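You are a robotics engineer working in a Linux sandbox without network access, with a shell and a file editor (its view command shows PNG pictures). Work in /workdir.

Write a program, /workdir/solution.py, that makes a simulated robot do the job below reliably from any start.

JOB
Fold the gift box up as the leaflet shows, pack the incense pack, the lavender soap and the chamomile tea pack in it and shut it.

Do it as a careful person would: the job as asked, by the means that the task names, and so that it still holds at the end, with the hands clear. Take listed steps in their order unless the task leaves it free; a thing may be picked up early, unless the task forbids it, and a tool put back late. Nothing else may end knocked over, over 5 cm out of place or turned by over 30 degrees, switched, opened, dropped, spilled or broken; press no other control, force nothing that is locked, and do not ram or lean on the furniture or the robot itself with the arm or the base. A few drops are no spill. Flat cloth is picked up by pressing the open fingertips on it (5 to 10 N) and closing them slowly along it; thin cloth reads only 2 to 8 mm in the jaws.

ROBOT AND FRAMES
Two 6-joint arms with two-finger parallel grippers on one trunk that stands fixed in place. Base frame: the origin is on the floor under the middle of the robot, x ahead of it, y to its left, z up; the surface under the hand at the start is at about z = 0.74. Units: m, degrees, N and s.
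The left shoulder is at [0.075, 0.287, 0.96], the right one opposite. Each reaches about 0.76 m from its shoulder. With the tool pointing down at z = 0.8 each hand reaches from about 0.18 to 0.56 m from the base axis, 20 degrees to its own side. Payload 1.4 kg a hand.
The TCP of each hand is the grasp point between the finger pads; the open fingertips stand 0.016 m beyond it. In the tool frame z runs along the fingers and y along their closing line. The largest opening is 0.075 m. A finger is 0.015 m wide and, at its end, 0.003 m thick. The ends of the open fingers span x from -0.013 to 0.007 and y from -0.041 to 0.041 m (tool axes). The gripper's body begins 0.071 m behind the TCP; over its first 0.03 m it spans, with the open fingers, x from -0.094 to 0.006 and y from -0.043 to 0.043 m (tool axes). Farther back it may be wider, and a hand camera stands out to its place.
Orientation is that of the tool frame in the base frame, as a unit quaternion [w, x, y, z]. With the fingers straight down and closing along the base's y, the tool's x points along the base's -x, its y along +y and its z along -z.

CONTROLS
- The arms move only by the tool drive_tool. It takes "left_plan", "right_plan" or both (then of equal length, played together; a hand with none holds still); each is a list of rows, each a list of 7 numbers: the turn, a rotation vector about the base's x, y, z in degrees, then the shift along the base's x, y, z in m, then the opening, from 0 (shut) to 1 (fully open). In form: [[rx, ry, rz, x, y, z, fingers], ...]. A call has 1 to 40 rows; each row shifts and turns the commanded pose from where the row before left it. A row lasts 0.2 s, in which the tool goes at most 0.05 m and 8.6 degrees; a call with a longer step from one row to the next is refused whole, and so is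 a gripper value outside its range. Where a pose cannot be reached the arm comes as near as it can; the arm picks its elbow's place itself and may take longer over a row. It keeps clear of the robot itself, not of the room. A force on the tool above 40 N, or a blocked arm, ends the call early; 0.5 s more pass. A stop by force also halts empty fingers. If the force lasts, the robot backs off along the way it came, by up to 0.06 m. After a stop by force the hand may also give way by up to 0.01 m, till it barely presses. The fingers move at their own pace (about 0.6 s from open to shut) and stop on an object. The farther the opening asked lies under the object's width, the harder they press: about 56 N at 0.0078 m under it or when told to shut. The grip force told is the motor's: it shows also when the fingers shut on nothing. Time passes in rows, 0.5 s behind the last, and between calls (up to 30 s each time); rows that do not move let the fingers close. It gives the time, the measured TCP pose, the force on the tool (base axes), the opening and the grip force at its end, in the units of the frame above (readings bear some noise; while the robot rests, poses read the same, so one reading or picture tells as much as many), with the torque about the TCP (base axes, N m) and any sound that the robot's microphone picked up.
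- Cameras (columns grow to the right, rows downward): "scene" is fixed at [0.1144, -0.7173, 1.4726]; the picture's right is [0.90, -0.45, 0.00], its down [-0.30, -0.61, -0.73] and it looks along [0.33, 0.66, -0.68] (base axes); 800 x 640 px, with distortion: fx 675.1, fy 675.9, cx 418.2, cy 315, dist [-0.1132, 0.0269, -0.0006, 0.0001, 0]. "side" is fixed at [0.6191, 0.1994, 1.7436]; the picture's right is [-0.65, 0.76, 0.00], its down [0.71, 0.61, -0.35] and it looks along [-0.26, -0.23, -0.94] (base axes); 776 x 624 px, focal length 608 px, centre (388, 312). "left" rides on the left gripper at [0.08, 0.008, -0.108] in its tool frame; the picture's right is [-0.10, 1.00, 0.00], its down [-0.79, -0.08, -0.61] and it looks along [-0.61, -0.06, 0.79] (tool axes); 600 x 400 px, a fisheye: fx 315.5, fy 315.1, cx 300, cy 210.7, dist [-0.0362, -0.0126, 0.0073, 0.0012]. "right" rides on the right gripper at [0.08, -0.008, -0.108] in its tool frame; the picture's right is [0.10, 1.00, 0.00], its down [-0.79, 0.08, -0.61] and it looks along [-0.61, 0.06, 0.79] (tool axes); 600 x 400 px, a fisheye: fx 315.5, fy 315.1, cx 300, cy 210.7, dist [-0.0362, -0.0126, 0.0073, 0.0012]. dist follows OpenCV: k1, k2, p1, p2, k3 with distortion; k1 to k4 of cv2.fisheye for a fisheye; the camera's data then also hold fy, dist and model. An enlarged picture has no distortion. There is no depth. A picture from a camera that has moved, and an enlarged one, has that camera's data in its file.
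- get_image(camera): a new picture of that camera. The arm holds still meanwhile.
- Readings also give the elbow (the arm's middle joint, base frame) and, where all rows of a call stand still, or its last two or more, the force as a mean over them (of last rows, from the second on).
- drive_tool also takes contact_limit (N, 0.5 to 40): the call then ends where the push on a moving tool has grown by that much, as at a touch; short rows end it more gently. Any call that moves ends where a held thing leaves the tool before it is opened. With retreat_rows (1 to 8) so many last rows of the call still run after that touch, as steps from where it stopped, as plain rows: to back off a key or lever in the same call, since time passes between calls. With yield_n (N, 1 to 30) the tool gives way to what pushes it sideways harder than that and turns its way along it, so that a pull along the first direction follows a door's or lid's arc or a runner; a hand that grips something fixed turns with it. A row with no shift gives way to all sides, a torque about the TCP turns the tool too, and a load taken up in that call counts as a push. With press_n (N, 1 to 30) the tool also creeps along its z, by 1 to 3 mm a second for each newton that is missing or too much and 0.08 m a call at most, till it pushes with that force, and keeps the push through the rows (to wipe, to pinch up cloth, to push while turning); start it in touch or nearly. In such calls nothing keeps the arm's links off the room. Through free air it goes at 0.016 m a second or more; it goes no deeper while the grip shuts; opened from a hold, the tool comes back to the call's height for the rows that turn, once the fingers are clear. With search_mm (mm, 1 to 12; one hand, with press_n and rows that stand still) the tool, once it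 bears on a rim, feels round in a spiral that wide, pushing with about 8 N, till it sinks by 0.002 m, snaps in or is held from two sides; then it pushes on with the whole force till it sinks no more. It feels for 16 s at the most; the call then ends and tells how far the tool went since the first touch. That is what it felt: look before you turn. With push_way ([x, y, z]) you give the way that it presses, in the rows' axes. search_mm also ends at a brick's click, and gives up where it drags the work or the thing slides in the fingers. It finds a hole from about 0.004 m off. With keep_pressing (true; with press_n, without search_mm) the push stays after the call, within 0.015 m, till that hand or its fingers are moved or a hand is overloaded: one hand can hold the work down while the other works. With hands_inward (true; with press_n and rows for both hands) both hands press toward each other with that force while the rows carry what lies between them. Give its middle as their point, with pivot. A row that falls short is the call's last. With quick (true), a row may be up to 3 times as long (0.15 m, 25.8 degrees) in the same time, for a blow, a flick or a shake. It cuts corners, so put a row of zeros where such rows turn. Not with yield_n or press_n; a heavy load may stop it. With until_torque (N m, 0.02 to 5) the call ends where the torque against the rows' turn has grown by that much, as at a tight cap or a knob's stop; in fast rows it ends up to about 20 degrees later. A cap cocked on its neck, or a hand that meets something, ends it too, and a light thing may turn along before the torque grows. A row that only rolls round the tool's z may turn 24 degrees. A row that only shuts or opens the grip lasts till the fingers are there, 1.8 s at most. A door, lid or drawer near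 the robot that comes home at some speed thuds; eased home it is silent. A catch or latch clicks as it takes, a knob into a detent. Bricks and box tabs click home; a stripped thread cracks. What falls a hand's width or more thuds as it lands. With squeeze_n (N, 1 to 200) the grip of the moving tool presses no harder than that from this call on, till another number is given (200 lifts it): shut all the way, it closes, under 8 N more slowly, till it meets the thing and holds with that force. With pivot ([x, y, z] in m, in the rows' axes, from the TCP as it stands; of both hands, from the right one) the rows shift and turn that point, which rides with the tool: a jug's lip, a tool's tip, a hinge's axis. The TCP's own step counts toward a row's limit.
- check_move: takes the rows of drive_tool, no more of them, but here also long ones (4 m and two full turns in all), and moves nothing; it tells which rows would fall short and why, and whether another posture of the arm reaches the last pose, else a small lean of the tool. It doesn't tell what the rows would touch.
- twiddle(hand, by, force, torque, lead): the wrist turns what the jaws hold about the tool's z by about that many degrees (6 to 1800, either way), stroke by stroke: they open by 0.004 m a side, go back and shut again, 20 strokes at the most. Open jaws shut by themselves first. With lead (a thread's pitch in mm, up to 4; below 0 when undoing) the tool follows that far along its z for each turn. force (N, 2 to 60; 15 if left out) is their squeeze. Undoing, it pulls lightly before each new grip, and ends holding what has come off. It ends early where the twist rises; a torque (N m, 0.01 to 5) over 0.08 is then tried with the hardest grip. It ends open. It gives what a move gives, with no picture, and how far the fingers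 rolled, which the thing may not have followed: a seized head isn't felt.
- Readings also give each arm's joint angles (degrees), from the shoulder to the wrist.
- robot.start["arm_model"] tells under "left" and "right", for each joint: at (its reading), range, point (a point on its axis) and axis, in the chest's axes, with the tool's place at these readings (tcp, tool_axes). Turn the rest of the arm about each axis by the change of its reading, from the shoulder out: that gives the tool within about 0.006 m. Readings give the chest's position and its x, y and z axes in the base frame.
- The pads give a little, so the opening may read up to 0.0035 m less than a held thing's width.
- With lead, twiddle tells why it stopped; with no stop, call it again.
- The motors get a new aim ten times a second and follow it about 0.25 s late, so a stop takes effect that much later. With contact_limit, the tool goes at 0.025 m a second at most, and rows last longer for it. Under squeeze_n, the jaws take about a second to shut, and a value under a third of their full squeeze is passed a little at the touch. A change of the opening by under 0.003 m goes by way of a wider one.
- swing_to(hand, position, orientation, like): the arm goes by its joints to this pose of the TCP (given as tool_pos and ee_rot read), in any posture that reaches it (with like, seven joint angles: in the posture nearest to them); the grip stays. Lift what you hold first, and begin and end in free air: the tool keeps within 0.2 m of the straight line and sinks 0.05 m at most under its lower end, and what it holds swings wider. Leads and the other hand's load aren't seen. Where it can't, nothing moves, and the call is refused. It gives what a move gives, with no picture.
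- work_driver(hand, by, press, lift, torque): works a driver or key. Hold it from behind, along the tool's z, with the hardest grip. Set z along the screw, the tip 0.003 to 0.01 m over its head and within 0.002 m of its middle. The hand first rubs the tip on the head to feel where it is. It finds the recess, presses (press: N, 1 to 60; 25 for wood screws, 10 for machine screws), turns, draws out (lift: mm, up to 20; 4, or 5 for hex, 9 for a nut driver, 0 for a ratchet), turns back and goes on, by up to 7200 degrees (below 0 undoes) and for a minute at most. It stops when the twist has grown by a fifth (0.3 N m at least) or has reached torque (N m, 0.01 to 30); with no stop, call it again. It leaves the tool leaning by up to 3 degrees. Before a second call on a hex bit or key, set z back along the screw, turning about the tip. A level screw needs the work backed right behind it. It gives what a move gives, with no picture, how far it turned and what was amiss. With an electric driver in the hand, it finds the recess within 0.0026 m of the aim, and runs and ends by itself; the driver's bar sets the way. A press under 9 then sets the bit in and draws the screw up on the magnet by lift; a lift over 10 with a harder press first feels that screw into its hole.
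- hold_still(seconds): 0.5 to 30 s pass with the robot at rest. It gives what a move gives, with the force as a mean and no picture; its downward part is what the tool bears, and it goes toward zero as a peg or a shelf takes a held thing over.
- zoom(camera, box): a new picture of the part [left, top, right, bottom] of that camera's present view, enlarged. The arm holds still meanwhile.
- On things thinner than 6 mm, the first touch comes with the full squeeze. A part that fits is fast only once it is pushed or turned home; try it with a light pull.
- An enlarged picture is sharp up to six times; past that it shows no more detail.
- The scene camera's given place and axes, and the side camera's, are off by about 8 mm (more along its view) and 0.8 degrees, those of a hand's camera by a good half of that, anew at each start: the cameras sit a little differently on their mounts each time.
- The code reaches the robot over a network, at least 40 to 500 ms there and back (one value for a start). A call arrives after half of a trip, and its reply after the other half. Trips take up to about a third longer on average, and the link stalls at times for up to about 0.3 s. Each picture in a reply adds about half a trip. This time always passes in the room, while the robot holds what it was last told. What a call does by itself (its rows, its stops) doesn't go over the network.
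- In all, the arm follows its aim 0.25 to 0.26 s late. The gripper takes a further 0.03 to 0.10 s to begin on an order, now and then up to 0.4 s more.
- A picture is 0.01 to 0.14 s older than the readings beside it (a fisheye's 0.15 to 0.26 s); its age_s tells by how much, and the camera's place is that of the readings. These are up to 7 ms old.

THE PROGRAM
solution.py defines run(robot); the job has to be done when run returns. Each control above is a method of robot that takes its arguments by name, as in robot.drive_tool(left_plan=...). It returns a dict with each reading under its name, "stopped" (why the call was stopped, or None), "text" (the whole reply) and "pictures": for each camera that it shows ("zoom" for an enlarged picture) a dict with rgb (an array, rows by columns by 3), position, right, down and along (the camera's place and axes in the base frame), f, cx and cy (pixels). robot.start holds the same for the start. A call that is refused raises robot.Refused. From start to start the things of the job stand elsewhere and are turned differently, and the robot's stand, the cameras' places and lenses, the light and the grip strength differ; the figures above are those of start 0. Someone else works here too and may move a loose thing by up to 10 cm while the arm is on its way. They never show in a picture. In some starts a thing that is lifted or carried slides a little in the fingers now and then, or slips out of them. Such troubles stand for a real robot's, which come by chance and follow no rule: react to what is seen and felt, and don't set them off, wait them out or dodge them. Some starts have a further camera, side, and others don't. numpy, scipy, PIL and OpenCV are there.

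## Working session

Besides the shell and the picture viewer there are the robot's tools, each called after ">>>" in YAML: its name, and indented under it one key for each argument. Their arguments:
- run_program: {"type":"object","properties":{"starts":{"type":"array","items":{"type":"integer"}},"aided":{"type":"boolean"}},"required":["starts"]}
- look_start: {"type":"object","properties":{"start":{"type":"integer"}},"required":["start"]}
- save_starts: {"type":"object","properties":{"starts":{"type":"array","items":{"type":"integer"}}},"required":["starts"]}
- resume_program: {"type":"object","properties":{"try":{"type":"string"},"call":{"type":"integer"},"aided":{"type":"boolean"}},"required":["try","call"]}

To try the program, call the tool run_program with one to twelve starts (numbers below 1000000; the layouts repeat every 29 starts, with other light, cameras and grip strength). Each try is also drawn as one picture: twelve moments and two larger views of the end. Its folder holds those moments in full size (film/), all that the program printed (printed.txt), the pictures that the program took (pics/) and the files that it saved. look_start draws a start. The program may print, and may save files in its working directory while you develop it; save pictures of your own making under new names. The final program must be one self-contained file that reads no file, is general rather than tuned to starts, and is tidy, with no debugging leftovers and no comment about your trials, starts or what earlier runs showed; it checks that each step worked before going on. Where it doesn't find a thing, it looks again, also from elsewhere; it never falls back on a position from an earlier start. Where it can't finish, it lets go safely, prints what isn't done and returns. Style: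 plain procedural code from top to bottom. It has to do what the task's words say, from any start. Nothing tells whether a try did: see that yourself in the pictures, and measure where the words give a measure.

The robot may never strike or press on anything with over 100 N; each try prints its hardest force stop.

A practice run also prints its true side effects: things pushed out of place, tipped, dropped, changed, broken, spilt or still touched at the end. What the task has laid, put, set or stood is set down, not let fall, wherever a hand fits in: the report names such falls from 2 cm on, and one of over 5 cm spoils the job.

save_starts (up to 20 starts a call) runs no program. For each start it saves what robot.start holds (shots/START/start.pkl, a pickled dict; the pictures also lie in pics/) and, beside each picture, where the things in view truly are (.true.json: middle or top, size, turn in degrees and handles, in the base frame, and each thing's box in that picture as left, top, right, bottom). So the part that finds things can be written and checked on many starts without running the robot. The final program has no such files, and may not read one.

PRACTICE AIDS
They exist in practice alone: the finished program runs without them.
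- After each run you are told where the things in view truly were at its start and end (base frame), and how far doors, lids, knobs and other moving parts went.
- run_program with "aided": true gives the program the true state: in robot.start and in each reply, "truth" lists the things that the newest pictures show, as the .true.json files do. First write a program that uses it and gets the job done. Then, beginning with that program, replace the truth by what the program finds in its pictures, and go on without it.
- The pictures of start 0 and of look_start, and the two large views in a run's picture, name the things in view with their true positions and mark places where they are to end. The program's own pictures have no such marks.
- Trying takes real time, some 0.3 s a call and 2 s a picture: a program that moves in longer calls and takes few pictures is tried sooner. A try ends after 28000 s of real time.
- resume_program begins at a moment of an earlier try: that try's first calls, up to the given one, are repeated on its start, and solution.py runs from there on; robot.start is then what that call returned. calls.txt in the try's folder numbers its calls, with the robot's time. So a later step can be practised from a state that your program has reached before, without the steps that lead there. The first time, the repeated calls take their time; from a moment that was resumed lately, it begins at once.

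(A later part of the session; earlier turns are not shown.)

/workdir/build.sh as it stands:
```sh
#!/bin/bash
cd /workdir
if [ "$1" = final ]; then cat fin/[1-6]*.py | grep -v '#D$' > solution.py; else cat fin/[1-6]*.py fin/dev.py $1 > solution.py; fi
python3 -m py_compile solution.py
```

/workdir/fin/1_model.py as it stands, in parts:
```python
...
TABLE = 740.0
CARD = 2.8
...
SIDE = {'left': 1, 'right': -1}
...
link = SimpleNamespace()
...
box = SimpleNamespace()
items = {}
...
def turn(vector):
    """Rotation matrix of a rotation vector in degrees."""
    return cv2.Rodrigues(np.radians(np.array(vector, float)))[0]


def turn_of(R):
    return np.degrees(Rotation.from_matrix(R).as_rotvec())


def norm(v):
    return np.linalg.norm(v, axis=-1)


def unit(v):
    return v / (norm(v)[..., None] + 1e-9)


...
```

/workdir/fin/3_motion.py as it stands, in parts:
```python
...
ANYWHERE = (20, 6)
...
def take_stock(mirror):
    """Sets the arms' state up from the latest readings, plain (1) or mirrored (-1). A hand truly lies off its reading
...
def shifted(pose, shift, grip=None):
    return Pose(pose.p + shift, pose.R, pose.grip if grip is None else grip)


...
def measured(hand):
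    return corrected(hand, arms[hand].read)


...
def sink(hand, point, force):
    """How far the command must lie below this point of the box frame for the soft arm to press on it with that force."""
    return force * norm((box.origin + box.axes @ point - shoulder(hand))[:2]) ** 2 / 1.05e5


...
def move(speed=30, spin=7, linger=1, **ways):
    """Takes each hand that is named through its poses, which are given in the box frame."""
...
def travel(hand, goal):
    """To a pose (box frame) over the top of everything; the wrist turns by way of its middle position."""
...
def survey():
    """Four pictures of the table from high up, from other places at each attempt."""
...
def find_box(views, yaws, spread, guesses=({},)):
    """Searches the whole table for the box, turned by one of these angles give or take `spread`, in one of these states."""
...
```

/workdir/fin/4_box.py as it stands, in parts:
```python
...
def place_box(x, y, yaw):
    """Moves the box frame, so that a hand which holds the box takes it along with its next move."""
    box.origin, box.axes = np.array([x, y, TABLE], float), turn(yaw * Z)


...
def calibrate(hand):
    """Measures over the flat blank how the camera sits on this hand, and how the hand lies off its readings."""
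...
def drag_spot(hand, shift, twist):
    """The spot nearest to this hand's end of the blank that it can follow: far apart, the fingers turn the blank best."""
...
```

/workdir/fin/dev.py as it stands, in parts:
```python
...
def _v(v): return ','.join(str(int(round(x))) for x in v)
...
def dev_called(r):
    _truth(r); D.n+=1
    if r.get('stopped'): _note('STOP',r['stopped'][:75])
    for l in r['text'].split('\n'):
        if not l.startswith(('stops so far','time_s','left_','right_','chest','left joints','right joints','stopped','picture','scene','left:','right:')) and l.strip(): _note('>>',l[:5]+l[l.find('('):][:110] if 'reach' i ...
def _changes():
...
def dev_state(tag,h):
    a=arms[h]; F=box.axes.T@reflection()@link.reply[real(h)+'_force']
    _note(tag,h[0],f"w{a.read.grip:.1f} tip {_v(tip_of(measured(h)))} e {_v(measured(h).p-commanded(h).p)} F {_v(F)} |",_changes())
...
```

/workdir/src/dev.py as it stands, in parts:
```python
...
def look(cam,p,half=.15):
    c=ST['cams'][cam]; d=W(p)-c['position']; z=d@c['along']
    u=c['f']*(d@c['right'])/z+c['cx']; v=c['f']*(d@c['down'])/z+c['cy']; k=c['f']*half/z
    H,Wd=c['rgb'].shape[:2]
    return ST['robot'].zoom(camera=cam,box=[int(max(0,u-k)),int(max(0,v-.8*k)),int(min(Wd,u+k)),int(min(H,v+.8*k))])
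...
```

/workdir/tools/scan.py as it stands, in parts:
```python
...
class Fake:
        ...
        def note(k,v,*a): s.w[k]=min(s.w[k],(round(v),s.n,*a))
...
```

```bash
cd /workdir && for s in 4 7 8 13 2 6; do echo "--- $s"; grep -v taken runs/059_start$s/log.txt | grep -E "drag|^[0-9]+ look#[0-9]+ r n1[3-9]. .*|bias|==|!!|STOP|>>" | awk '/drag/{p=1;print;next} /look#/{if(p)print; p=0; next} {print}' | sed 's/array//g' | cut -c1-130 | awk '/raise the back/{exit} {print}' | grep -v "clear the" ; done | head -220
```

```text
--- 4
0 == find the blank 0
31 bias left [ 2.2  1.7 -1.9] [np.float64(-3.9), np.float64(-1.3)] -5.9
51 bias right [1.9 0.4 0.5] [np.float64(1.4), np.float64(1.6)] -2.8
158 == fold the far side up 0
158 drag [-30.7  -2.9] 16 [([-62.2, 300.3]), ([ -21.3, -161.8])]
176 look#25 r n152 b0.01 d 5,-1,0 t 1,-1,13 est 382,-111,-6 true 414,-121,-19
176 drag [-34.7  -0.9] 16 [([-56.3, 300.4]), ([ -27.8, -161.7])]
189 look#26 r n149 b0.01 d 5,-1,0 t 0,0,13 est 381,-112,-3 true 413,-122,-17
189 drag [-37.   1.] 16 [([-39. , 300.5]), ([ -31.8, -161.6])]
202 look#27 r n152 b0.00 d 4,0,0 t 0,0,14 est 378,-111,-1 true 411,-121,-14
202 drag [-39.3   3.3] 16 [([-23.6, 300.6]), ([ -34.8, -161.6])]
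215 look#28 r n150 b0.00 d 6,-1,0 t 0,0,14 est 374,-110,1 true 407,-119,-12
215 drag [-39.5   4.4] 16 [([ -5.8, 300.7]), ([ -36.3, -161.5])]
228 look#29 r n149 b0.00 d 5,-1,0 t 0,0,13 est 369,-108,4 true 401,-115,-9
228 drag [-39.8   5.2] 16 [([ 14.5, 300.8]), ([ -37.9, -161.4])]
241 look#30 r n158 b0.00 d 6,0,0 t 0,0,13 est 363,-105,7 true 395,-112,-7
241 drag [-39.3   6.4] 16 [([ 35.9, 300.9]), ([ -38.9, -161.3])]
253 look#31 r n163 b0.00 d 5,0,0 t 0,0,12 est 356,-103,9 true 386,-107,-2
253 drag [-39.3   6.7] 16 [([ 68., 301.]), ([ -40.5, -161.2])]
266 look#32 r n169 b0.00 d 4,0,0 t 0,0,12 est 346,-100,14 true 377,-103,2
266 drag [-31.3   5.3] 12 [([ 68.1, 301.2]), ([ -40.7, -161.1])]
277 look#33 r n174 b0.00 d 4,0,0 t 0,0,10 est 345,-100,14 true 371,-102,4
277 drag [-25.6   5.2] 10 [([ 68.2, 301.2]), ([ -40.7, -161. ])]
288 look#34 r n153 b0.01 d 3,-1,0 t 0,0,8 est 345,-100,14 true 365,-100,6
336 STOP stopped in row 2 (right hand): the held thing left the tool; the commanded 
372 == fold the near side up 0
410 STOP stopped in row 4 (right hand): the held thing left the tool; the commanded 
447 == fold the ears in 0
594 == fold and lock the front wall 0
673 >> heard: click, click
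--- 7
0 == find the blank 0
29 bias left [ 3.9 -0.4  0.2] [np.float64(-2.7), np.float64(-1.2)] -2.1
46 bias right [ 1.5 -1.1 -0.2] [np.float64(1.6), np.float64(1.6)] 0.5
156 == fold the far side up 0
156 drag [-34.6  72.1] -1 [([ 43.9, 301.6]), ([ -62.2, -160.5])]
173 look#27 r n139 b0.00 d -11,6,0 t 0,0,1 est 376,-135,15 true 390,-138,15
173 drag [-33.7  48.3] 0 [([ 68.4, 301.6]), ([ -40.9, -160.6])]
183 look#28 r n147 b0.00 d -6,4,-1 t 0,0,1 est 345,-100,14 true 353,-101,14
225 STOP stopped in row 2 (right hand): the held thing left the tool; the commanded 
260 == fold the near side up 0
299 STOP stopped in row 4 (right hand): the held thing left the tool; the commanded 
334 == fold the ears in 0
473 == fold and lock the front wall 0
538 STOP stopped in row 3 (right hand): the held thing left the tool; the commanded 
549 >> heard: click, click
--- 8
0 == find the blank 0
28 bias left [ 3.1  2.7 -4.1] [np.float64(-3.6), np.float64(-2.1)] -6.3
46 bias right [ 0.4 -0.1 -4. ] [np.float64(-0.1), np.float64(0.8)] -0.2
158 == fold the far side up 0
158 drag [-76.8 -22.5] 9 [([ -1.3, 301.1]), ([ -61.9, -161.1])]
175 look#28 r n153 b0.01 d -36,-4,2 t 0,0,1 est 390,-87,9 true 427,-77,8
175 drag [-79.5  -8.7] 6 [([ 62.9, 301.4]), ([ -45.4, -160.8])]
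187 look#29 r n187 b0.00 d -18,-3,0 t 0,0,3 est 351,-99,14 true 375,-92,11
187 drag [-32.3  -1.3] 3 [([ 68.3, 301.5]), ([ -40.8, -160.7])]
197 look#30 r n166 b0.00 d -5,0,0 t 0,0,2 est 345,-100,14 true 355,-99,12
197 drag [-11.6   1.6] 2 [([ 68.3, 301.5]), ([ -40.8, -160.7])]
206 look#31 r n161 b0.00 d -4,2,0 t 0,0,2 est 345,-100,14 true 352,-99,13
283 == fold the near side up 0
320 STOP stopped in row 2 (right hand): the held thing left the tool; the commanded 
356 == fold the ears in 0
494 == fold and lock the front wall 0
560 STOP stopped in row 3 (right hand): the held thing left the tool; the commanded 
572 >> heard: click, click
--- 13
0 == find the blank 0
42 bias left [-0.2  1.9 -2.8] [np.float64(-0.1), np.float64(0.1)] -5.5
61 bias right [-1.8  0.6 -0.9] [np.float64(-1.9), np.float64(-0.3)] -2.4
175 == fold the far side up 0
175 drag [-68.1 -41.9] -1 [([ -2.1, 301.6]), ([ -62.2, -160.5])]
192 look#31 r n165 b0.01 d -47,3,2 t 1,0,-4 est 427,-8,16 true 460,6,20
192 drag [-73.5 -31.7] -3 [([ 30.1, 301.7]), ([ -62.2, -160.4])]
203 look#32 r n172 b0.01 d -47,4,1 t 0,0,-5 est 400,-48,17 true 432,-35,21
203 drag [-76.8 -22.5] -6 [([ 58.9, 301.7]), ([ -62.2, -160.3])]
214 look#33 r n171 b0.01 d -41,6,0 t 0,0,-3 est 367,-83,16 true 398,-74,19
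214 drag [-56.9  -8. ] -5 [([ 68.5, 301.7]), ([ -40.9, -160.4])]
224 look#34 r n156 b0.00 d -25,4,0 t 0,0,-2 est 345,-100,14 true 365,-99,16
224 drag [-18.8   2.5] -2 [([ 68.5, 301.6]), ([ -40.9, -160.5])]
233 look#35 r n149 b0.00 d -12,4,-1 t 0,0,-1 est 345,-100,14 true 356,-102,15
310 == fold the near side up 0
350 STOP stopped in row 3 (left hand): the held thing left the tool; the commanded p
386 == fold the ears in 0
527 == fold and lock the front wall 0
604 >> heard: click, click
607 STOP stopped in row 2 (left hand): the force on the tool passed its limit at 40 
--- 2
0 == find the blank 0
26 bias left [-0.7 -3.8  3.9] [np.float64(1.2), np.float64(1.6)] 8.5
43 bias right [ 3.  -1.2 -2.8] [np.float64(0.6), np.float64(1.7)] 2.1
109 == fold the far side up 0
109 drag [ 41.5 -68.4] -2 [([ 58.1, 161.6]), ([  5.8, -45.5])]
125 look#24 r n142 b0.00 d 2,-7,0 t 0,-1,-1 est 326,-82,15 true 320,-73,17
125 drag [ 17.1 -29.3] -2 [([ 68.5, 301.6]), ([ -40.9, -160.5])]
135 look#25 r n160 b0.00 d -2,-2,1 t -1,-1,-1 est 345,-100,14 true 342,-96,16
206 == fold the near side up 0
242 STOP stopped in row 4 (right hand): the held thing left the tool; the commanded 
276 == fold the ears in 0
343 >> right(row 3: the arm would meet the robot's body; short by 0.01 m and 0.0 degrees)
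345 >> right(row 1: the arm would meet the robot's body; short by 0.015 m and 1.0 degrees)
345 >> right(row 1: the arm would meet the robot's body; short by 0.019 m and 1.0 degrees)
346 >> right(row 1: the arm would meet the robot's body; short by 0.019 m and 1.0 degrees)
347 !! the arm cannot follow its path
347 == fold the ears in 1
384 >> right(row 16: the arm would meet the robot's body; short by 0.013 m and 0.0 degrees)
389 >> right(row 2: the arm would meet the robot's body; short by 0.009 m and 0.0 degrees)
393 >> right(row 1: the arm would meet the robot's body; short by 0.024 m and 1.0 degrees)
394 >> right(row 1: the arm would meet the robot's body; short by 0.023 m and 1.0 degrees)
395 >> right(row 1: the arm would meet the robot's body; short by 0.023 m and 1.0 degrees)
395 !! the arm cannot follow its path
395 == fold the ears in 2
506 == fold and lock the front wall 0
568 STOP stopped in row 3 (right hand): the held thing left the tool; the commanded 
581 >> heard: click, click
--- 6
0 == find the blank 0
28 bias left [ 1.   0.9 -0.3] [np.float64(-0.3), np.float64(0.3)] -2.4
45 bias right [-1.1  0.4 -0.9] [np.float64(-0.8), np.float64(-0.3)] -3.1
58 >> left (row 8: joint 4 at its end (1 is at the shoulder); short by 0.009 m and 2.0 degrees)
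64 >> left (row 1: the arm would meet the robot's body; short by 0.01 m and 3.0 degrees)
64 >> left (row 1: the arm would meet the robot's body; short by 0.026 m and 6.0 degrees)
65 >> left (row 1: the arm would meet the robot's body; short by 0.024 m and 6.0 degrees)
66 !! the arm cannot follow its path
92 >> left (row 8: joint 4 at its end (1 is at the shoulder); short by 0.011 m and 3.0 degrees)
94 >> left (row 1: the arm would meet the robot's body; short by 0.013 m and 3.0 degrees)
95 >> left (row 1: the arm would meet the robot's body; short by 0.025 m and 7.0 degrees)
96 >> left (row 1: the arm would meet the robot's body; short by 0.025 m and 7.0 degrees)
96 !! the arm cannot follow its path
122 >> left (row 8: joint 4 at its end (1 is at the shoulder); short by 0.01 m and 2.0 degrees)
124 >> left (row 1: the arm would meet the robot's body; short by 0.008 m and 2.0 degrees)
125 >> left (row 1: the arm would meet the robot's body; short by 0.025 m and 6.0 degrees)
126 >> left (row 1: the arm would meet the robot's body; short by 0.025 m and 6.0 degrees)
127 !! the arm cannot follow its path
152 >> left (row 8: joint 4 at its end (1 is at the shoulder); short by 0.011 m and 3.0 degrees)
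154 >> left (row 1: the arm would meet the robot's body; short by 0.01 m and 3.0 degrees)
155 >> left (row 1: the arm would meet the robot's body; short by 0.025 m and 6.0 degrees)
156 >> left (row 1: the arm would meet the robot's body; short by 0.024 m and 6.0 degrees)
156 !! the arm cannot follow its path
156 == let go 0
```

```bash
cd /workdir && sed -i "s/'picture','scene',/'picture','scene','taken',/" fin/dev.py && cat tools/ed.py && cat > w/x_drag.py <<'EOF'

def drag_box(x, y, yaw, near, force=13, n=4):
    for stroke in range(n):
        shift, twist = box.axes.T @ ([x, y, TABLE] - box.origin), turn_of(turn(yaw * Z) @ box.axes.T)[2]
        if max(norm(shift), abs(twist) / 0.45) < near:
            return
        share = 1 / max(1, norm(shift) / 80, abs(twist) / 16)
        shift, twist = share * shift, share * twist
        spots = {hand: drag_spot(hand, shift, twist) for hand in SIDE}
        link.note('drag', shift[:2], round(twist), [_v(spot.p[:2]) for spot in spots.values()])
        for hand, spot in spots.items():
            if not stroke:
                travel(hand, shifted(spot, 70 * Z))
        move(**{hand: [shifted(spot, 70 * Z), shifted(spot, 12 * Z)] for hand, spot in spots.items()})
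        ways = {}
        for hand, spot in spots.items():
            way = turn(twist * Z) @ spot.p + shift - spot.p
            way += 0.15 * way + min(14, 2 * norm(way)) * unit(way)
            ways[hand] = [shifted(spot, along + (CARD - sink(hand, spot.p + along, force)) * Z) for along in (0 * way, way/2, way)]
        for k in range(3):
            move(**{hand: way[k:k+1] for hand, way in ways.items()}, speed=8, linger=1)
            for hand in SIDE: dev_state(f'  s{k}', hand)
        box.origin, box.axes = box.origin + box.axes @ shift, box.axes @ turn(twist * Z)
        move(**{hand: [shifted(measured(hand), up * Z, 0) for up in (5, 80)] for hand in SIDE}, speed=15)
        look('right', slack=ANYWHERE, moved=True)

def _run(robot):
    link.robot, link.reply, link.clicks, link.attempt = robot, robot.start, 0, 0
    take_stock(1)
    place_box(0, 0, 0)
    box.angles, box.folded = {}, set()
    find_box(survey(), (0, 180), 60)
    for hand in SIDE:
        calibrate(hand)
    drag_box(345,-100,14,8,6,1)
    drag_box(345,-100,14,8,13,3)
EOF
./build.sh w/x_drag.py
```

```text
def sub(f,*pairs):
    p='/workdir/fin/'+f; s=open(p).read()
    for a,b in zip(pairs[::2],pairs[1::2]):
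        if '…' in a:
            x,y=a.split('…'); assert s.count(x)==1,(s.count(x),x); i=s.index(x); j=s.index(y,i+len(x))+len(y); s=s[:i]+b+s[j:]
        else:
            assert s.count(a)==1,(s.count(a),a); s=s.replace(a,b)
    open(p,'w').write(s)
```

>>> run_program:
  starts: [4,10]
  aided: true

```text
start 4: the program ran to its end; ended at 124 s after 55 calls; force stops 0; side effects: none; picture: runs/060_start4/film.png
truly, at the start (base frame, m): gift box middle [0.412, -0.119, 0.741], turned -22.0 degrees; incense pack middle [0.607, -0.142, 0.75], turned 90.0 degrees; gift box inside top [0.412, -0.117, 0.743], turned -22.0 degrees; lavender soap middle [0.522, 0.397, 0.75], turned 76.0 degrees; chamomile tea pack middle [0.395, 0.322, 0.75], turned 87.0 degrees; gift box left side middle [0.304, -0.075, 0.741], turned to 0.0 degrees (shut 90.0, open 0.0); gift box left back ear middle [0.344, 0.022, 0.741], turned to 0.0 degrees (shut 90.0, open 0.0); gift box left front ear middle [0.264, -0.175, 0.741], turned to -0.0 degrees (shut 90.0, open 0.0); gift box back wall middle [0.451, -0.021, 0.741], turned to -0.0 degrees (shut 90.0, open 0.0); gift box front wall middle [0.372, -0.217, 0.741], turned to -0.0 degrees (shut 90.0, open 0.0); gift box wall top middle [0.362, -0.242, 0.741], turned to -0.0 degrees (shut 90.0, open 0.0); gift box inner wall middle [0.352, -0.267, 0.741], turned to 0.0 degrees (shut 90.0, open 0.0); gift box left lid wing middle [0.393, 0.115, 0.741], turned to 0.0 degrees (shut 90.0, open 0.0); gift box right side middle [0.519, -0.162, 0.741], turned to 0.0 degrees (shut 90.0, open 0.0); gift box lid middle [0.489, 0.073, 0.741], turned to 0.0 degrees (shut 90.0, open 0.0); gift box right back ear middle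 [0.558, -0.064, 0.741], turned to 0.0 degrees (shut 90.0, open 0.0)
truly, at the end (base frame, m): gift box middle [0.395, -0.112, 0.742], turned -12.0 degrees; incense pack middle [0.607, -0.142, 0.75], turned 90.0 degrees; gift box inside top [0.395, -0.11, 0.743], turned -12.0 degrees; lavender soap middle [0.522, 0.397, 0.75], turned 76.0 degrees; chamomile tea pack middle [0.395, 0.322, 0.75], turned 87.0 degrees; gift box inner wall middle [0.363, -0.269, 0.741], turned to 0.2 degrees (shut 90.0, open 0.0); gift box wall top middle [0.368, -0.242, 0.742], turned to -0.2 degrees (shut 90.0, open 0.0); gift box front wall middle [0.374, -0.215, 0.742], turned to -0.0 degrees (shut 90.0, open 0.0); gift box left lid wing middle [0.333, 0.114, 0.742], turned to 0.1 degrees (shut 90.0, open 0.0); gift box left front ear middle [0.26, -0.194, 0.742], turned to 0.0 degrees (shut 90.0, open 0.0); gift box lid flap middle [0.455, 0.184, 0.742], turned to 0.0 degrees (shut 90.0, open 0.0); gift box lid middle [0.436, 0.09, 0.741], turned to 0.0 degrees (shut 90.0, open 0.0); gift box right front ear middle [0.486, -0.24, 0.742], turned to 0.0 degrees (shut 90.0, open 0.0); gift box left back ear middle [0.303, 0.014, 0.742], turned to 0.0 degrees (shut 90.0, open 0.0); gift box left side middle [0.281, -0.089, 0.742], turned to 0.0 degrees (shut 90.0, open 0.0); gift box right side middle [0.508, -0.135, 0.742], turned to 0.0 degrees (shut 90.0, open 0.0)
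truly, parts that move: gift box left side turns from 90 (shut) to 0 (open) degrees: 0 at the start, 0 to 0 on the way, 0 at the end; gift box left back ear turns from 90 (shut) to 0 (open) degrees: 0 at the start, 0 to 0 on the way, 0 at the end; gift box left front ear turns from 90 (shut) to 0 (open) degrees: -0 at the start, -0 to -0 on the way, 0 at the end; gift box back wall turns from 90 (shut) to 0 (open) degrees: -0 at the start, -0 to -0 on the way, -0 at the end; gift box front wall turns from 90 (shut) to 0 (open) degrees: -0 at the start, -0 to -0 on the way, -0 at the end; gift box wall top turns from 90 (shut) to 0 (open) degrees: -0 at the start, -0.2 to -0 on the way, -0.2 at the end; gift box inner wall turns from 90 (shut) to 0 (open) degrees: 0 at the start, 0 to 0.2 on the way, 0.2 at the end; gift box left lid wing turns from 90 (shut) to 0 (open) degrees: 0 at the start, 0 to 0.1 on the way, 0.1 at the end

start 10: the program ran to its end; ended at 107 s after 55 calls; force stops 0; side effects: none; picture: runs/060_start10/film.png
truly, at the start (base frame, m): gift box middle [0.324, -0.172, 0.741], turned -29.0 degrees; incense pack middle [0.411, -0.492, 0.75], turned -139.0 degrees; gift box inside top [0.325, -0.171, 0.743], turned -29.0 degrees; lavender soap middle [0.524, 0.14, 0.75], turned -47.0 degrees; chamomile tea pack middle [0.401, 0.219, 0.75], turned 104.0 degrees; gift box left back ear middle [0.275, -0.024, 0.741], turned to 0.0 degrees (shut 90.0, open 0.0); gift box left lid wing middle [0.335, 0.062, 0.741], turned to 0.0 degrees (shut 90.0, open 0.0); gift box back wall middle [0.376, -0.08, 0.741], turned to -0.0 degrees (shut 90.0, open 0.0); gift box lid middle [0.425, 0.008, 0.741], turned to 0.0 degrees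 (shut 90.0, open 0.0); gift box left side middle [0.223, -0.115, 0.741], turned to 0.0 degrees (shut 90.0, open 0.0); gift box front wall middle [0.272, -0.264, 0.741], turned to -0.0 degrees (shut 90.0, open 0.0); gift box wall top middle [0.259, -0.288, 0.741], turned to -0.0 degrees (shut 90.0, open 0.0); gift box inner wall middle [0.246, -0.312, 0.741], turned to 0.0 degrees (shut 90.0, open 0.0); gift box right front ear middle [0.372, -0.322, 0.741], turned to -0.0 degrees (shut 90.0, open 0.0); gift box lid flap middle [0.472, 0.092, 0.741], turned to 0.0 degrees (shut 90.0, open 0.0); gift box right side middle [0.425, -0.229, 0.741], turned to 0.0 degrees (shut 90.0, open 0.0)
truly, at the end (base frame, m): gift box middle [0.353, -0.125, 0.742], turned -11.0 degrees; incense pack middle [0.411, -0.492, 0.75], turned -139.0 degrees; gift box inside top [0.354, -0.123, 0.743], turned -11.0 degrees; lavender soap middle [0.536, 0.172, 0.75], turned -33.0 degrees; chamomile tea pack middle [0.396, 0.24, 0.75], turned 90.0 degrees; gift box inner wall middle [0.323, -0.282, 0.742], turned to 0.1 degrees (shut 90.0, open 0.0); gift box wall top middle [0.328, -0.256, 0.742], turned to -0.1 degrees (shut 90.0, open 0.0); gift box front wall middle [0.333, -0.229, 0.742], turned to 0.0 degrees (shut 90.0, open 0.0); gift box lid flap middle [0.411, 0.172, 0.742], turned to -0.0 degrees (shut 90.0, open 0.0); gift box left lid wing middle [0.29, 0.101, 0.742], turned to 0.2 degrees (shut 90.0, open 0.0); gift box left front ear middle [0.219, -0.208, 0.742], turned to 0.0 degrees (shut 90.0, open 0.0); gift box right front ear middle [0.446, -0.252, 0.742], turned to 0.0 degrees (shut 90.0, open 0.0); gift box lid middle [0.393, 0.078, 0.742], turned to 0.0 degrees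 (shut 90.0, open 0.0); gift box left side middle [0.24, -0.103, 0.742], turned to 0.0 degrees (shut 90.0, open 0.0); gift box right side middle [0.467, -0.147, 0.742], turned to 0.0 degrees (shut 90.0, open 0.0); gift box left back ear middle [0.26, 0.001, 0.742], turned to 0.0 degrees (shut 90.0, open 0.0)
truly, parts that move: gift box left back ear turns from 90 (shut) to 0 (open) degrees: 0 at the start, 0 to 0 on the way, 0 at the end; gift box left lid wing turns from 90 (shut) to 0 (open) degrees: 0 at the start, 0 to 0.2 on the way, 0.2 at the end; gift box back wall turns from 90 (shut) to 0 (open) degrees: -0 at the start, -0 to -0 on the way, -0 at the end; gift box lid turns from 90 (shut) to 0 (open) degrees: 0 at the start, 0 to 0 on the way, 0 at the end; gift box left side turns from 90 (shut) to 0 (open) degrees: 0 at the start, 0 to 0 on the way, 0 at the end; gift box front wall turns from 90 (shut) to 0 (open) degrees: -0 at the start, -0.1 to -0 on the way, 0 at the end; gift box wall top turns from 90 (shut) to 0 (open) degrees: -0 at the start, -0.2 to 0.2 on the way, -0.1 at the end; gift box inner wall turns from 90 (shut) to 0 (open) degrees: 0 at the start, 0 to 0.3 on the way, 0.1 at the end
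```

```bash
cd /workdir && for s in 4 10; do echo "--- $s"; sed -n '/drag/,$p' runs/060_start$s/log.txt | cut -c1-130; done
```

```text
--- 4
53 drag [-30.8  -2.8] 16 ['-62,300', '-21,-162']
64   s0 l w0.0 tip -58,301,1 e 2,1,9 F 0,0,4 | 
64   s0 r w0.0 tip -19,-160,4 e 1,0,5 F -1,-1,4 | 
67   s1 l w0.0 tip -115,284,-1 e 15,4,4 F 2,0,1 | 
67   s1 r w0.0 tip -16,-162,3 e -11,1,5 F -4,0,6 | 
70   s2 l w0.0 tip -196,262,-1 e 5,2,1 F 2,1,0 | 
70   s2 r w0.0 tip -6,-164,4 e -16,1,6 F -3,1,6 | 
72 look#14 r n148 b0.01 d 5,-1,0 t 1,-1,14 est 383,-112,-6 true 415,-122,-20
72 drag [-34.5  -0.9] 16 ['-61,300', '-27,-162']
86   s0 l w0.0 tip -57,300,0 e 1,0,19 F -2,-1,7 | 
86   s0 r w0.0 tip -24,-160,3 e 1,0,10 F -1,-2,10 | 
89   s1 l w0.0 tip -99,288,0 e 31,7,11 F 3,1,3 | 
89   s1 r w0.0 tip -23,-161,3 e -10,1,10 F -3,1,11 | 
92   s2 l w0.0 tip -182,267,0 e 21,3,6 F 0,2,2 | 
92   s2 r w0.0 tip -23,-162,3 e -22,3,11 F -4,2,12 | 
95 look#15 r n148 b0.01 d 10,-4,0 t 1,-1,15 est 382,-112,-4 true 412,-120,-19
95 drag [-34.2  -0.2] 16 ['-50,300', '-28,-162']
100   s0 l w0.0 tip -47,300,0 e 1,0,19 F 0,0,7 | 
100   s0 r w0.0 tip -25,-159,3 e 2,0,10 F -3,-2,11 | 
103   s1 l w0.0 tip -87,290,3 e 32,6,14 F 3,1,3 | 
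103   s1 r w0.0 tip -23,-161,4 e -10,1,11 F -4,0,12 | 
106   s2 l w0.0 tip -171,271,0 e 22,4,6 F 2,0,1 | 
106   s2 r w0.0 tip -23,-161,3 e -22,2,12 F -5,1,12 | 
109 look#16 r n149 b0.00 d 11,-4,0 t 0,0,13 est 379,-111,-3 true 405,-116,-16
109 drag [-33.4   0.5] 16 ['-30,301', '-30,-162']
115   s0 l w0.0 tip -26,301,0 e 1,1,19 F -4,0,8 | 
115   s0 r w0.0 tip -26,-160,3 e 2,0,10 F -2,-1,10 | 
118   s1 l w0.0 tip -68,292,3 e 31,4,14 F 5,1,5 | 
118   s1 r w0.0 tip -26,-162,3 e -11,0,11 F -4,1,11 | 
121   s2 l w0.0 tip -153,277,0 e 20,1,6 F 2,0,1 | 
121   s2 r w0.0 tip -24,-162,3 e -22,1,12 F -4,1,12 | 
123 look#17 r n155 b0.00 d 11,-4,0 t 0,0,11 est 373,-109,0 true 395,-112,-12
123 END 55 calls {'side-': 0, 'rear-': 0, 'ear-': 0, 'back': 0, 'front': 0, 'top': 0, 'inner': 0, 'wing-': 0, 'side+': 0, 'lid': 0
--- 10
46 drag [-6. 27.] 16 ['-57,300', '36,-107']
56   s0 l w0.0 tip -54,300,1 e 1,0,7 F -1,1,4 | 
56   s0 r w0.0 tip 40,-105,4 e 2,0,4 F -1,-1,4 | 
58   s1 l w0.0 tip -100,300,-2 e 11,0,2 F 3,0,0 | 
58   s1 r w0.0 tip 42,-94,3 e -10,-18,5 F -1,-4,7 | 
61   s2 l w0.0 tip -168,299,-2 e 0,0,0 F 1,-1,-2 | 
61   s2 r w0.0 tip 56,-68,3 e -12,-21,6 F -2,-4,7 | 
63 look#14 r n154 b0.00 d 9,9,-1 t 0,0,12 est 331,-145,-13 true 345,-151,-25
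63 drag [-8.2 19.2] 16 ['-49,300', '25,-162']
76   s0 l w0.0 tip -44,300,0 e 2,0,17 F -3,-1,8 | 
76   s0 r w0.0 tip 28,-159,3 e 2,1,7 F -3,-2,10 | 
78   s1 l w0.0 tip -69,298,1 e 33,2,13 F 3,-1,3 | 
78   s1 r w0.0 tip 29,-156,3 e -21,-18,9 F -3,-3,12 | 
81   s2 l w0.0 tip -138,295,-1 e 23,2,5 F 2,1,1 | 
81   s2 r w0.0 tip 41,-144,3 e -34,-29,12 F -4,-5,12 | 
83 look#15 r n155 b0.00 d 25,14,0 t -1,-1,12 est 344,-130,-9 true 353,-143,-22
83 drag [-9.8 16.8] 16 ['-34,300', '10,-162']
88   s0 l w0.0 tip -32,300,0 e 1,0,17 F -3,-1,8 | 
88   s0 r w0.0 tip 13,-159,3 e 1,1,7 F -2,0,8 | 
90   s1 l w0.0 tip -59,298,1 e 31,1,12 F 4,1,3 | 
90   s1 r w0.0 tip 14,-156,3 e -22,-14,9 F -4,-2,10 | 
92   s2 l w0.0 tip -130,296,-2 e 20,1,5 F 3,1,2 | 
92   s2 r w0.0 tip 23,-148,3 e -37,-25,11 F -5,-4,10 | 
95 look#16 r n165 b0.00 d 25,10,0 t 0,0,12 est 349,-123,-5 true 356,-135,-17
95 drag [-9.9 15.7] 16 ['-12,300', '-3,-162']
100   s0 l w0.0 tip -8,301,0 e 2,1,16 F -2,0,8 | 
100   s0 r w0.0 tip 0,-160,3 e 1,0,7 F -1,0,8 | 
102   s1 l w0.0 tip -39,300,1 e 29,0,12 F 3,1,4 | 
102   s1 r w0.0 tip 1,-157,2 e -22,-12,9 F -2,-2,10 | 
104   s2 l w0.0 tip -123,302,-2 e 7,1,5 F 1,0,2 | 
104   s2 r w0.0 tip 12,-148,2 e -36,-19,11 F -5,-2,11 | 
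107 look#17 r n176 b0.00 d 25,6,0 t 0,0,10 est 350,-117,-1 true 353,-125,-11
107 END 55 calls {'rear-': 0, 'wing-': 0, 'back': 0, 'lid': 0, 'side-': 0, 'front': 0, 'top': 0, 'inner': 0, 'ear+': 0, 'flap': 0,
```

```bash
cd /workdir && grep -v taken runs/059_start2/log.txt | sed -n '/fold the near side/,/fold and lock/p' | cut -c1-125 | grep -v "row 1:" | tail -n +12; echo; grep -v taken runs/059_start2/log.txt | sed -n '/set the box down/,$p' | cut -c1-125 | grep -v "row 1:" | head -50; echo; grep -v taken runs/059_start6/log.txt | sed -n '/survey/,/soap out of the way 1/p' | cut -c1-125
```

```text
246 jaws r w40.5 tip -115,-148,33 e -4,-2,4 F -1,-1,1 | ear--2
250 look#36 l n39 b0.02 d -9,0,0 t 0,0,0 side-76(72) est 340,-101,-1 true 355,-103,-2
268 dwell l w1.9 tip -65,29,26 e 4,-12,17 F 0,-1,6 | side-148 ear--27 rear--28
274 jaws l w40.0 tip -99,43,30 e -6,1,3 F -1,2,2 | side-88 ear--12 rear--13
276 look#37 l n66 b0.02 d 6,-2,-1 t 1,0,1 side+89(85) side-83(88) est 372,-105,13 true 353,-107,12
276 == fold the ears in 0
288 look#38 r n135 b0.00 d 12,3,0 t 2,0,1 side+89(85) side-83(88) ear+-6(-5) est 366,-105,12 true 353,-108,12
293 jaws r w2.1 tip 97,-120,32 e 0,1,1 F 2,0,1 | side+88 ear+-7
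307 dwell r w2.1 tip 68,-41,33 e -2,0,2 F 0,-1,2 | ear+147
311 jaws r w24.2 tip 52,-81,33 e 2,0,2 F 2,-1,0 | side+86 ear+84
316 look#39 r n68 b0.00 d 0,-4,-1 t -1,-1,0 side+90(86) side-84(88) ear--12(-12) est 366,-105,12 true 354,-109,12
319 jaws r w2.0 tip -95,-106,28 e 4,2,-1 F 0,0,1 | side-90 ear-5
334 dwell r w2.1 tip -77,-60,34 e 0,-8,5 F 1,-2,3 | side-93 ear-150
338 jaws r w24.1 tip -61,-80,29 e 1,1,0 F 1,0,1 | side-88 ear-89
343 look#40 r n92 b0.01 d -6,9,-5 t 1,3,1 side+90(85) side-84(88) rear--12(-13) est 366,-105,12 true 353,-108,11
343 >> right(row 3: the arm would meet the robot's body; short by 0.01 m and 0.0 degrees)
347 !! the arm cannot follow its path
347 == fold the ears in 1
368 find_box [5811, 5798] est 347,-108,10 true 353,-108,11
373 look#45 r n184 b0.00 d -5,6,2 t 0,-1,1 est 347,-108,10 true 353,-108,11
384 >> right(row 16: the arm would meet the robot's body; short by 0.013 m and 0.0 degrees)
389 look#46 r n92 b0.01 d -2,7,-3 t 0,1,-1 side+90(85) side-85(88) rear--12(-13) est 355,-114,10 true 353,-109,11
389 >> right(row 2: the arm would meet the robot's body; short by 0.009 m and 0.0 degrees)
395 !! the arm cannot follow its path
395 == fold the ears in 2
416 find_box [8510, 8514] est 349,-114,10 true 353,-109,11
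422 look#51 r n192 b0.00 d -5,0,3 t 0,-1,1 est 349,-114,10 true 353,-109,11
438 look#52 r n98 b0.01 d -2,8,-3 t 0,1,0 side+90(85) side-85(88) rear--12(-13) est 355,-114,10 true 354,-110,11
443 jaws r w2.1 tip -97,107,30 e 2,-1,1 F 0,0,1 | side-90
457 dwell r w2.1 tip -73,53,27 e 3,1,-2 F 1,0,0 | side-88 rear-149
461 jaws r w24.0 tip -59,79,29 e 3,-2,0 F 0,-1,0 | rear-86
474 look#53 l n73 b0.00 d -11,-9,1 t 0,-1,-4 side+90(85) side-85(88) rear+15(-1) est 355,-114,10 true 365,-112,13
481 jaws l w2.1 tip 79,122,30 e -2,2,-1 F 1,-2,1 | side+89 rear+14
495 dwell l w2.1 tip 67,42,30 e -3,1,-1 F 0,1,-1 | rear+149
499 jaws l w24.2 tip 47,84,30 e -3,2,-1 F 1,0,1 | side+86 rear+85
506 == fold and lock the front wall 0

745 == set the box down for packing 0
749 jaws r w13.8 tip 4,-79,19 e 3,0,3 F 0,-1,2 | top80 back20
750 jaws r w30.0 tip 3,-79,18 e 3,0,2 F 0,0,0 | 
756 look#63 r n175 b0.01 d -5,5,0 t 1,-1,-1 est 372,-30,0 true 372,-26,2
756 look#64 r n162 b0.00 d 0,0,0 t 0,0,0 back21(20) est 375,-33,1 true 372,-26,2
763 == pack the incense pack 0
768 item#65 near incense q0.65 at 609,-342,748,200 inbox 227,-314,8 err -8,0,-2,-2
770 item#66 near incense q0.63 at 615,-340,748,200 inbox 233,-312,8 err -2,2,-2,-2
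774 grasp r w75.0 tip 236,-311,8 e 1,-1,4 F -1,0,1 | 
778 jaws r w29.5 tip 234,-311,4 e 0,-1,1 F 0,0,-1 | 
783 look#67 r n38 b0.01 d 89,-38,0 t 0,0,8 est 375,-33,1 true 284,19,-7
795 jaws r w39.4 tip 374,-311,12 e 0,0,3 F 1,0,1 | back17
797 !! the box has been moved
797 == pack the incense pack 1
813 find_box [3576, 3692] est 287,14,-6 true 284,19,-7
813 item#71 survey incense q0.75 at 608,-342,750,22 inbox 359,-318,10 err -10,-1,0,-1
813 item#71 survey lavende q0.86 at 486,366,750,9 inbox 159,372,10 err -6,-5,0,1
813 item#71 survey chamomi q0.81 at 340,364,750,195 inbox 13,354,10 err -5,-10,0,2
821 look#72 r n83 b0.01 d -1,-1,1 t 2,1,1 est 287,14,-6 true 284,19,-7
830 look#73 r n82 b0.01 d 0,0,0 t 2,1,0 est 290,13,-8 true 284,19,-7
832 >> right(row 2: the arm would meet the robot's body; short by 0.004 m and 0.0 degrees)
836 !! the arm cannot follow its path
836 == pack the incense pack 2
852 find_box [6217, 6302] est 279,16,-8 true 284,19,-7
852 item#77 survey incense q0.74 at 609,-347,750,22 inbox 376,-314,10 err -9,-6,0,-1
852 item#77 survey lavende q0.86 at 484,370,750,189 inbox 154,379,10 err -8,-1,0,1
852 item#77 survey chamomi q0.72 at 341,366,750,15 inbox 13,355,10 err -4,-8,0,2
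862 look#78 r n115 b0.01 d -15,10,0 t -1,0,-1 est 279,16,-8 true 284,19,-7
871 look#79 r n89 b0.01 d 3,-4,0 t 0,0,1 est 292,5,-7 true 284,19,-7
874 >> right(row 2: the arm would meet the robot's body; short by 0.004 m and 0.0 degrees)
878 !! the arm cannot follow its path
878 == pack the incense pack 3
894 find_box [2803, 2816] est 282,30,-8 true 284,19,-7
894 item#83 survey incense q0.75 at 606,-342,750,22 inbox 374,-323,10 err -12,-1,0,-1
894 item#83 survey lavende q0.86 at 489,364,750,10 inbox 158,360,10 err -3,-7,0,2
894 item#83 survey chamomi q0.84 at 345,359,750,15 inbox 17,335,10 err 0,-15,0,2
902 look#84 r n74 b0.03 d -8,20,0 t 1,1,-1 est 282,30,-8 true 284,19,-7
911 look#85 r n66 b0.03 d -1,3,0 t 0,0,0 est 286,10,-7 true 284,19,-7
914 >> right(row 2: the arm would meet the robot's body; short by 0.005 m and 0.0 degrees)
917 !! the arm cannot follow its path
917 == let go 0
924 END 423 calls {'front': 90, 'top': 80, 'side-': 90, 'ear-': 90, 'inner': 99, 'side+': 89, 'ear+': 90, 'back': 17, 'rear-'

58 item#17 survey incense q0.85 at 637,-318,750,-11 inbox 205,-362,10 err -1,4,0,1
58 item#17 survey lavende q0.84 at 230,354,750,-73 inbox 96,416,10 err 1,7,0,0
58 item#17 survey chamomi q0.82 at 465,376,750,-75 inbox 321,344,10 err -1,2,0,-1
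58 == clear the incense pack out of the way 0
58 == clear the lavender soap out of the way 0
58 >> left (row 8: joint 4 at its end (1 is at the shoulder); short by 0.009 m and 2.0 degrees)
64 >> left (row 1: the arm would meet the robot's body; short by 0.01 m and 3.0 degrees)
64 >> left (row 1: the arm would meet the robot's body; short by 0.026 m and 6.0 degrees)
65 >> left (row 1: the arm would meet the robot's body; short by 0.024 m and 6.0 degrees)
66 !! the arm cannot follow its path
66 == clear the lavender soap out of the way 1
80 item#21 survey incense q0.69 at 638,-321,750,-10 inbox 210,-366,10 err 0,1,0,2
80 item#21 survey lavende q0.76 at 226,354,750,106 inbox 92,416,10 err -3,7,0,-1
80 item#21 survey chamomi q0.84 at 465,378,750,105 inbox 321,345,10 err -1,4,0,-1
87 look#22 r n150 b0.00 d -4,0,0 t 0,0,0 est 303,-65,23 true 309,-69,22
92 >> left (row 8: joint 4 at its end (1 is at the shoulder); short by 0.011 m and 3.0 degrees)
94 >> left (row 1: the arm would meet the robot's body; short by 0.013 m and 3.0 degrees)
95 >> left (row 1: the arm would meet the robot's body; short by 0.025 m and 7.0 degrees)
96 >> left (row 1: the arm would meet the robot's body; short by 0.025 m and 7.0 degrees)
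96 !! the arm cannot follow its path
96 == clear the lavender soap out of the way 2
110 find_box [8439, 8441] est 303,-65,23 true 309,-69,22
110 item#26 survey incense q0.85 at 638,-317,750,169 inbox 212,-361,10 err 0,5,0,1
110 item#26 survey lavende q0.84 at 230,353,750,-73 inbox 93,414,10 err 1,6,0,0
110 item#26 survey chamomi q0.78 at 466,375,750,105 inbox 319,343,10 err 0,1,0,-1
118 look#27 r n149 b0.00 d -4,1,0 t 0,0,-1 est 303,-65,23 true 309,-69,22
122 >> left (row 8: joint 4 at its end (1 is at the shoulder); short by 0.01 m and 2.0 degrees)
124 >> left (row 1: the arm would meet the robot's body; short by 0.008 m and 2.0 degrees)
125 >> left (row 1: the arm would meet the robot's body; short by 0.025 m and 6.0 degrees)
126 >> left (row 1: the arm would meet the robot's body; short by 0.025 m and 6.0 degrees)
127 !! the arm cannot follow its path
127 == clear the lavender soap out of the way 3
141 find_box [5008, 4997] est 302,-65,22 true 309,-69,22
141 item#31 survey incense q0.62 at 640,-323,750,-11 inbox 216,-367,10 err 2,-1,0,1
141 item#31 survey lavende q0.90 at 225,354,750,-74 inbox 88,417,10 err -4,7,0,-1
141 item#31 survey chamomi q0.81 at 464,378,750,105 inbox 318,349,10 err -2,4,0,-1
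147 look#32 r n151 b0.00 d -6,1,1 t 0,0,-1 est 302,-65,22 true 309,-69,22
152 >> left (row 8: joint 4 at its end (1 is at the shoulder); short by 0.011 m and 3.0 degrees)
154 >> left (row 1: the arm would meet the robot's body; short by 0.01 m and 3.0 degrees)
155 >> left (row 1: the arm would meet the robot's body; short by 0.025 m and 6.0 degrees)
156 >> left (row 1: the arm would meet the robot's body; short by 0.024 m and 6.0 degrees)
156 !! the arm cannot follow its path
156 == let go 0
161 END 88 calls {'front': 0, 'top': 0, 'side+': 0, 'side-': 0, 'inner': 0, 'back': 0, 'ear+': 0, 'wing+': 0, 'ear-': 0, 'lid
```

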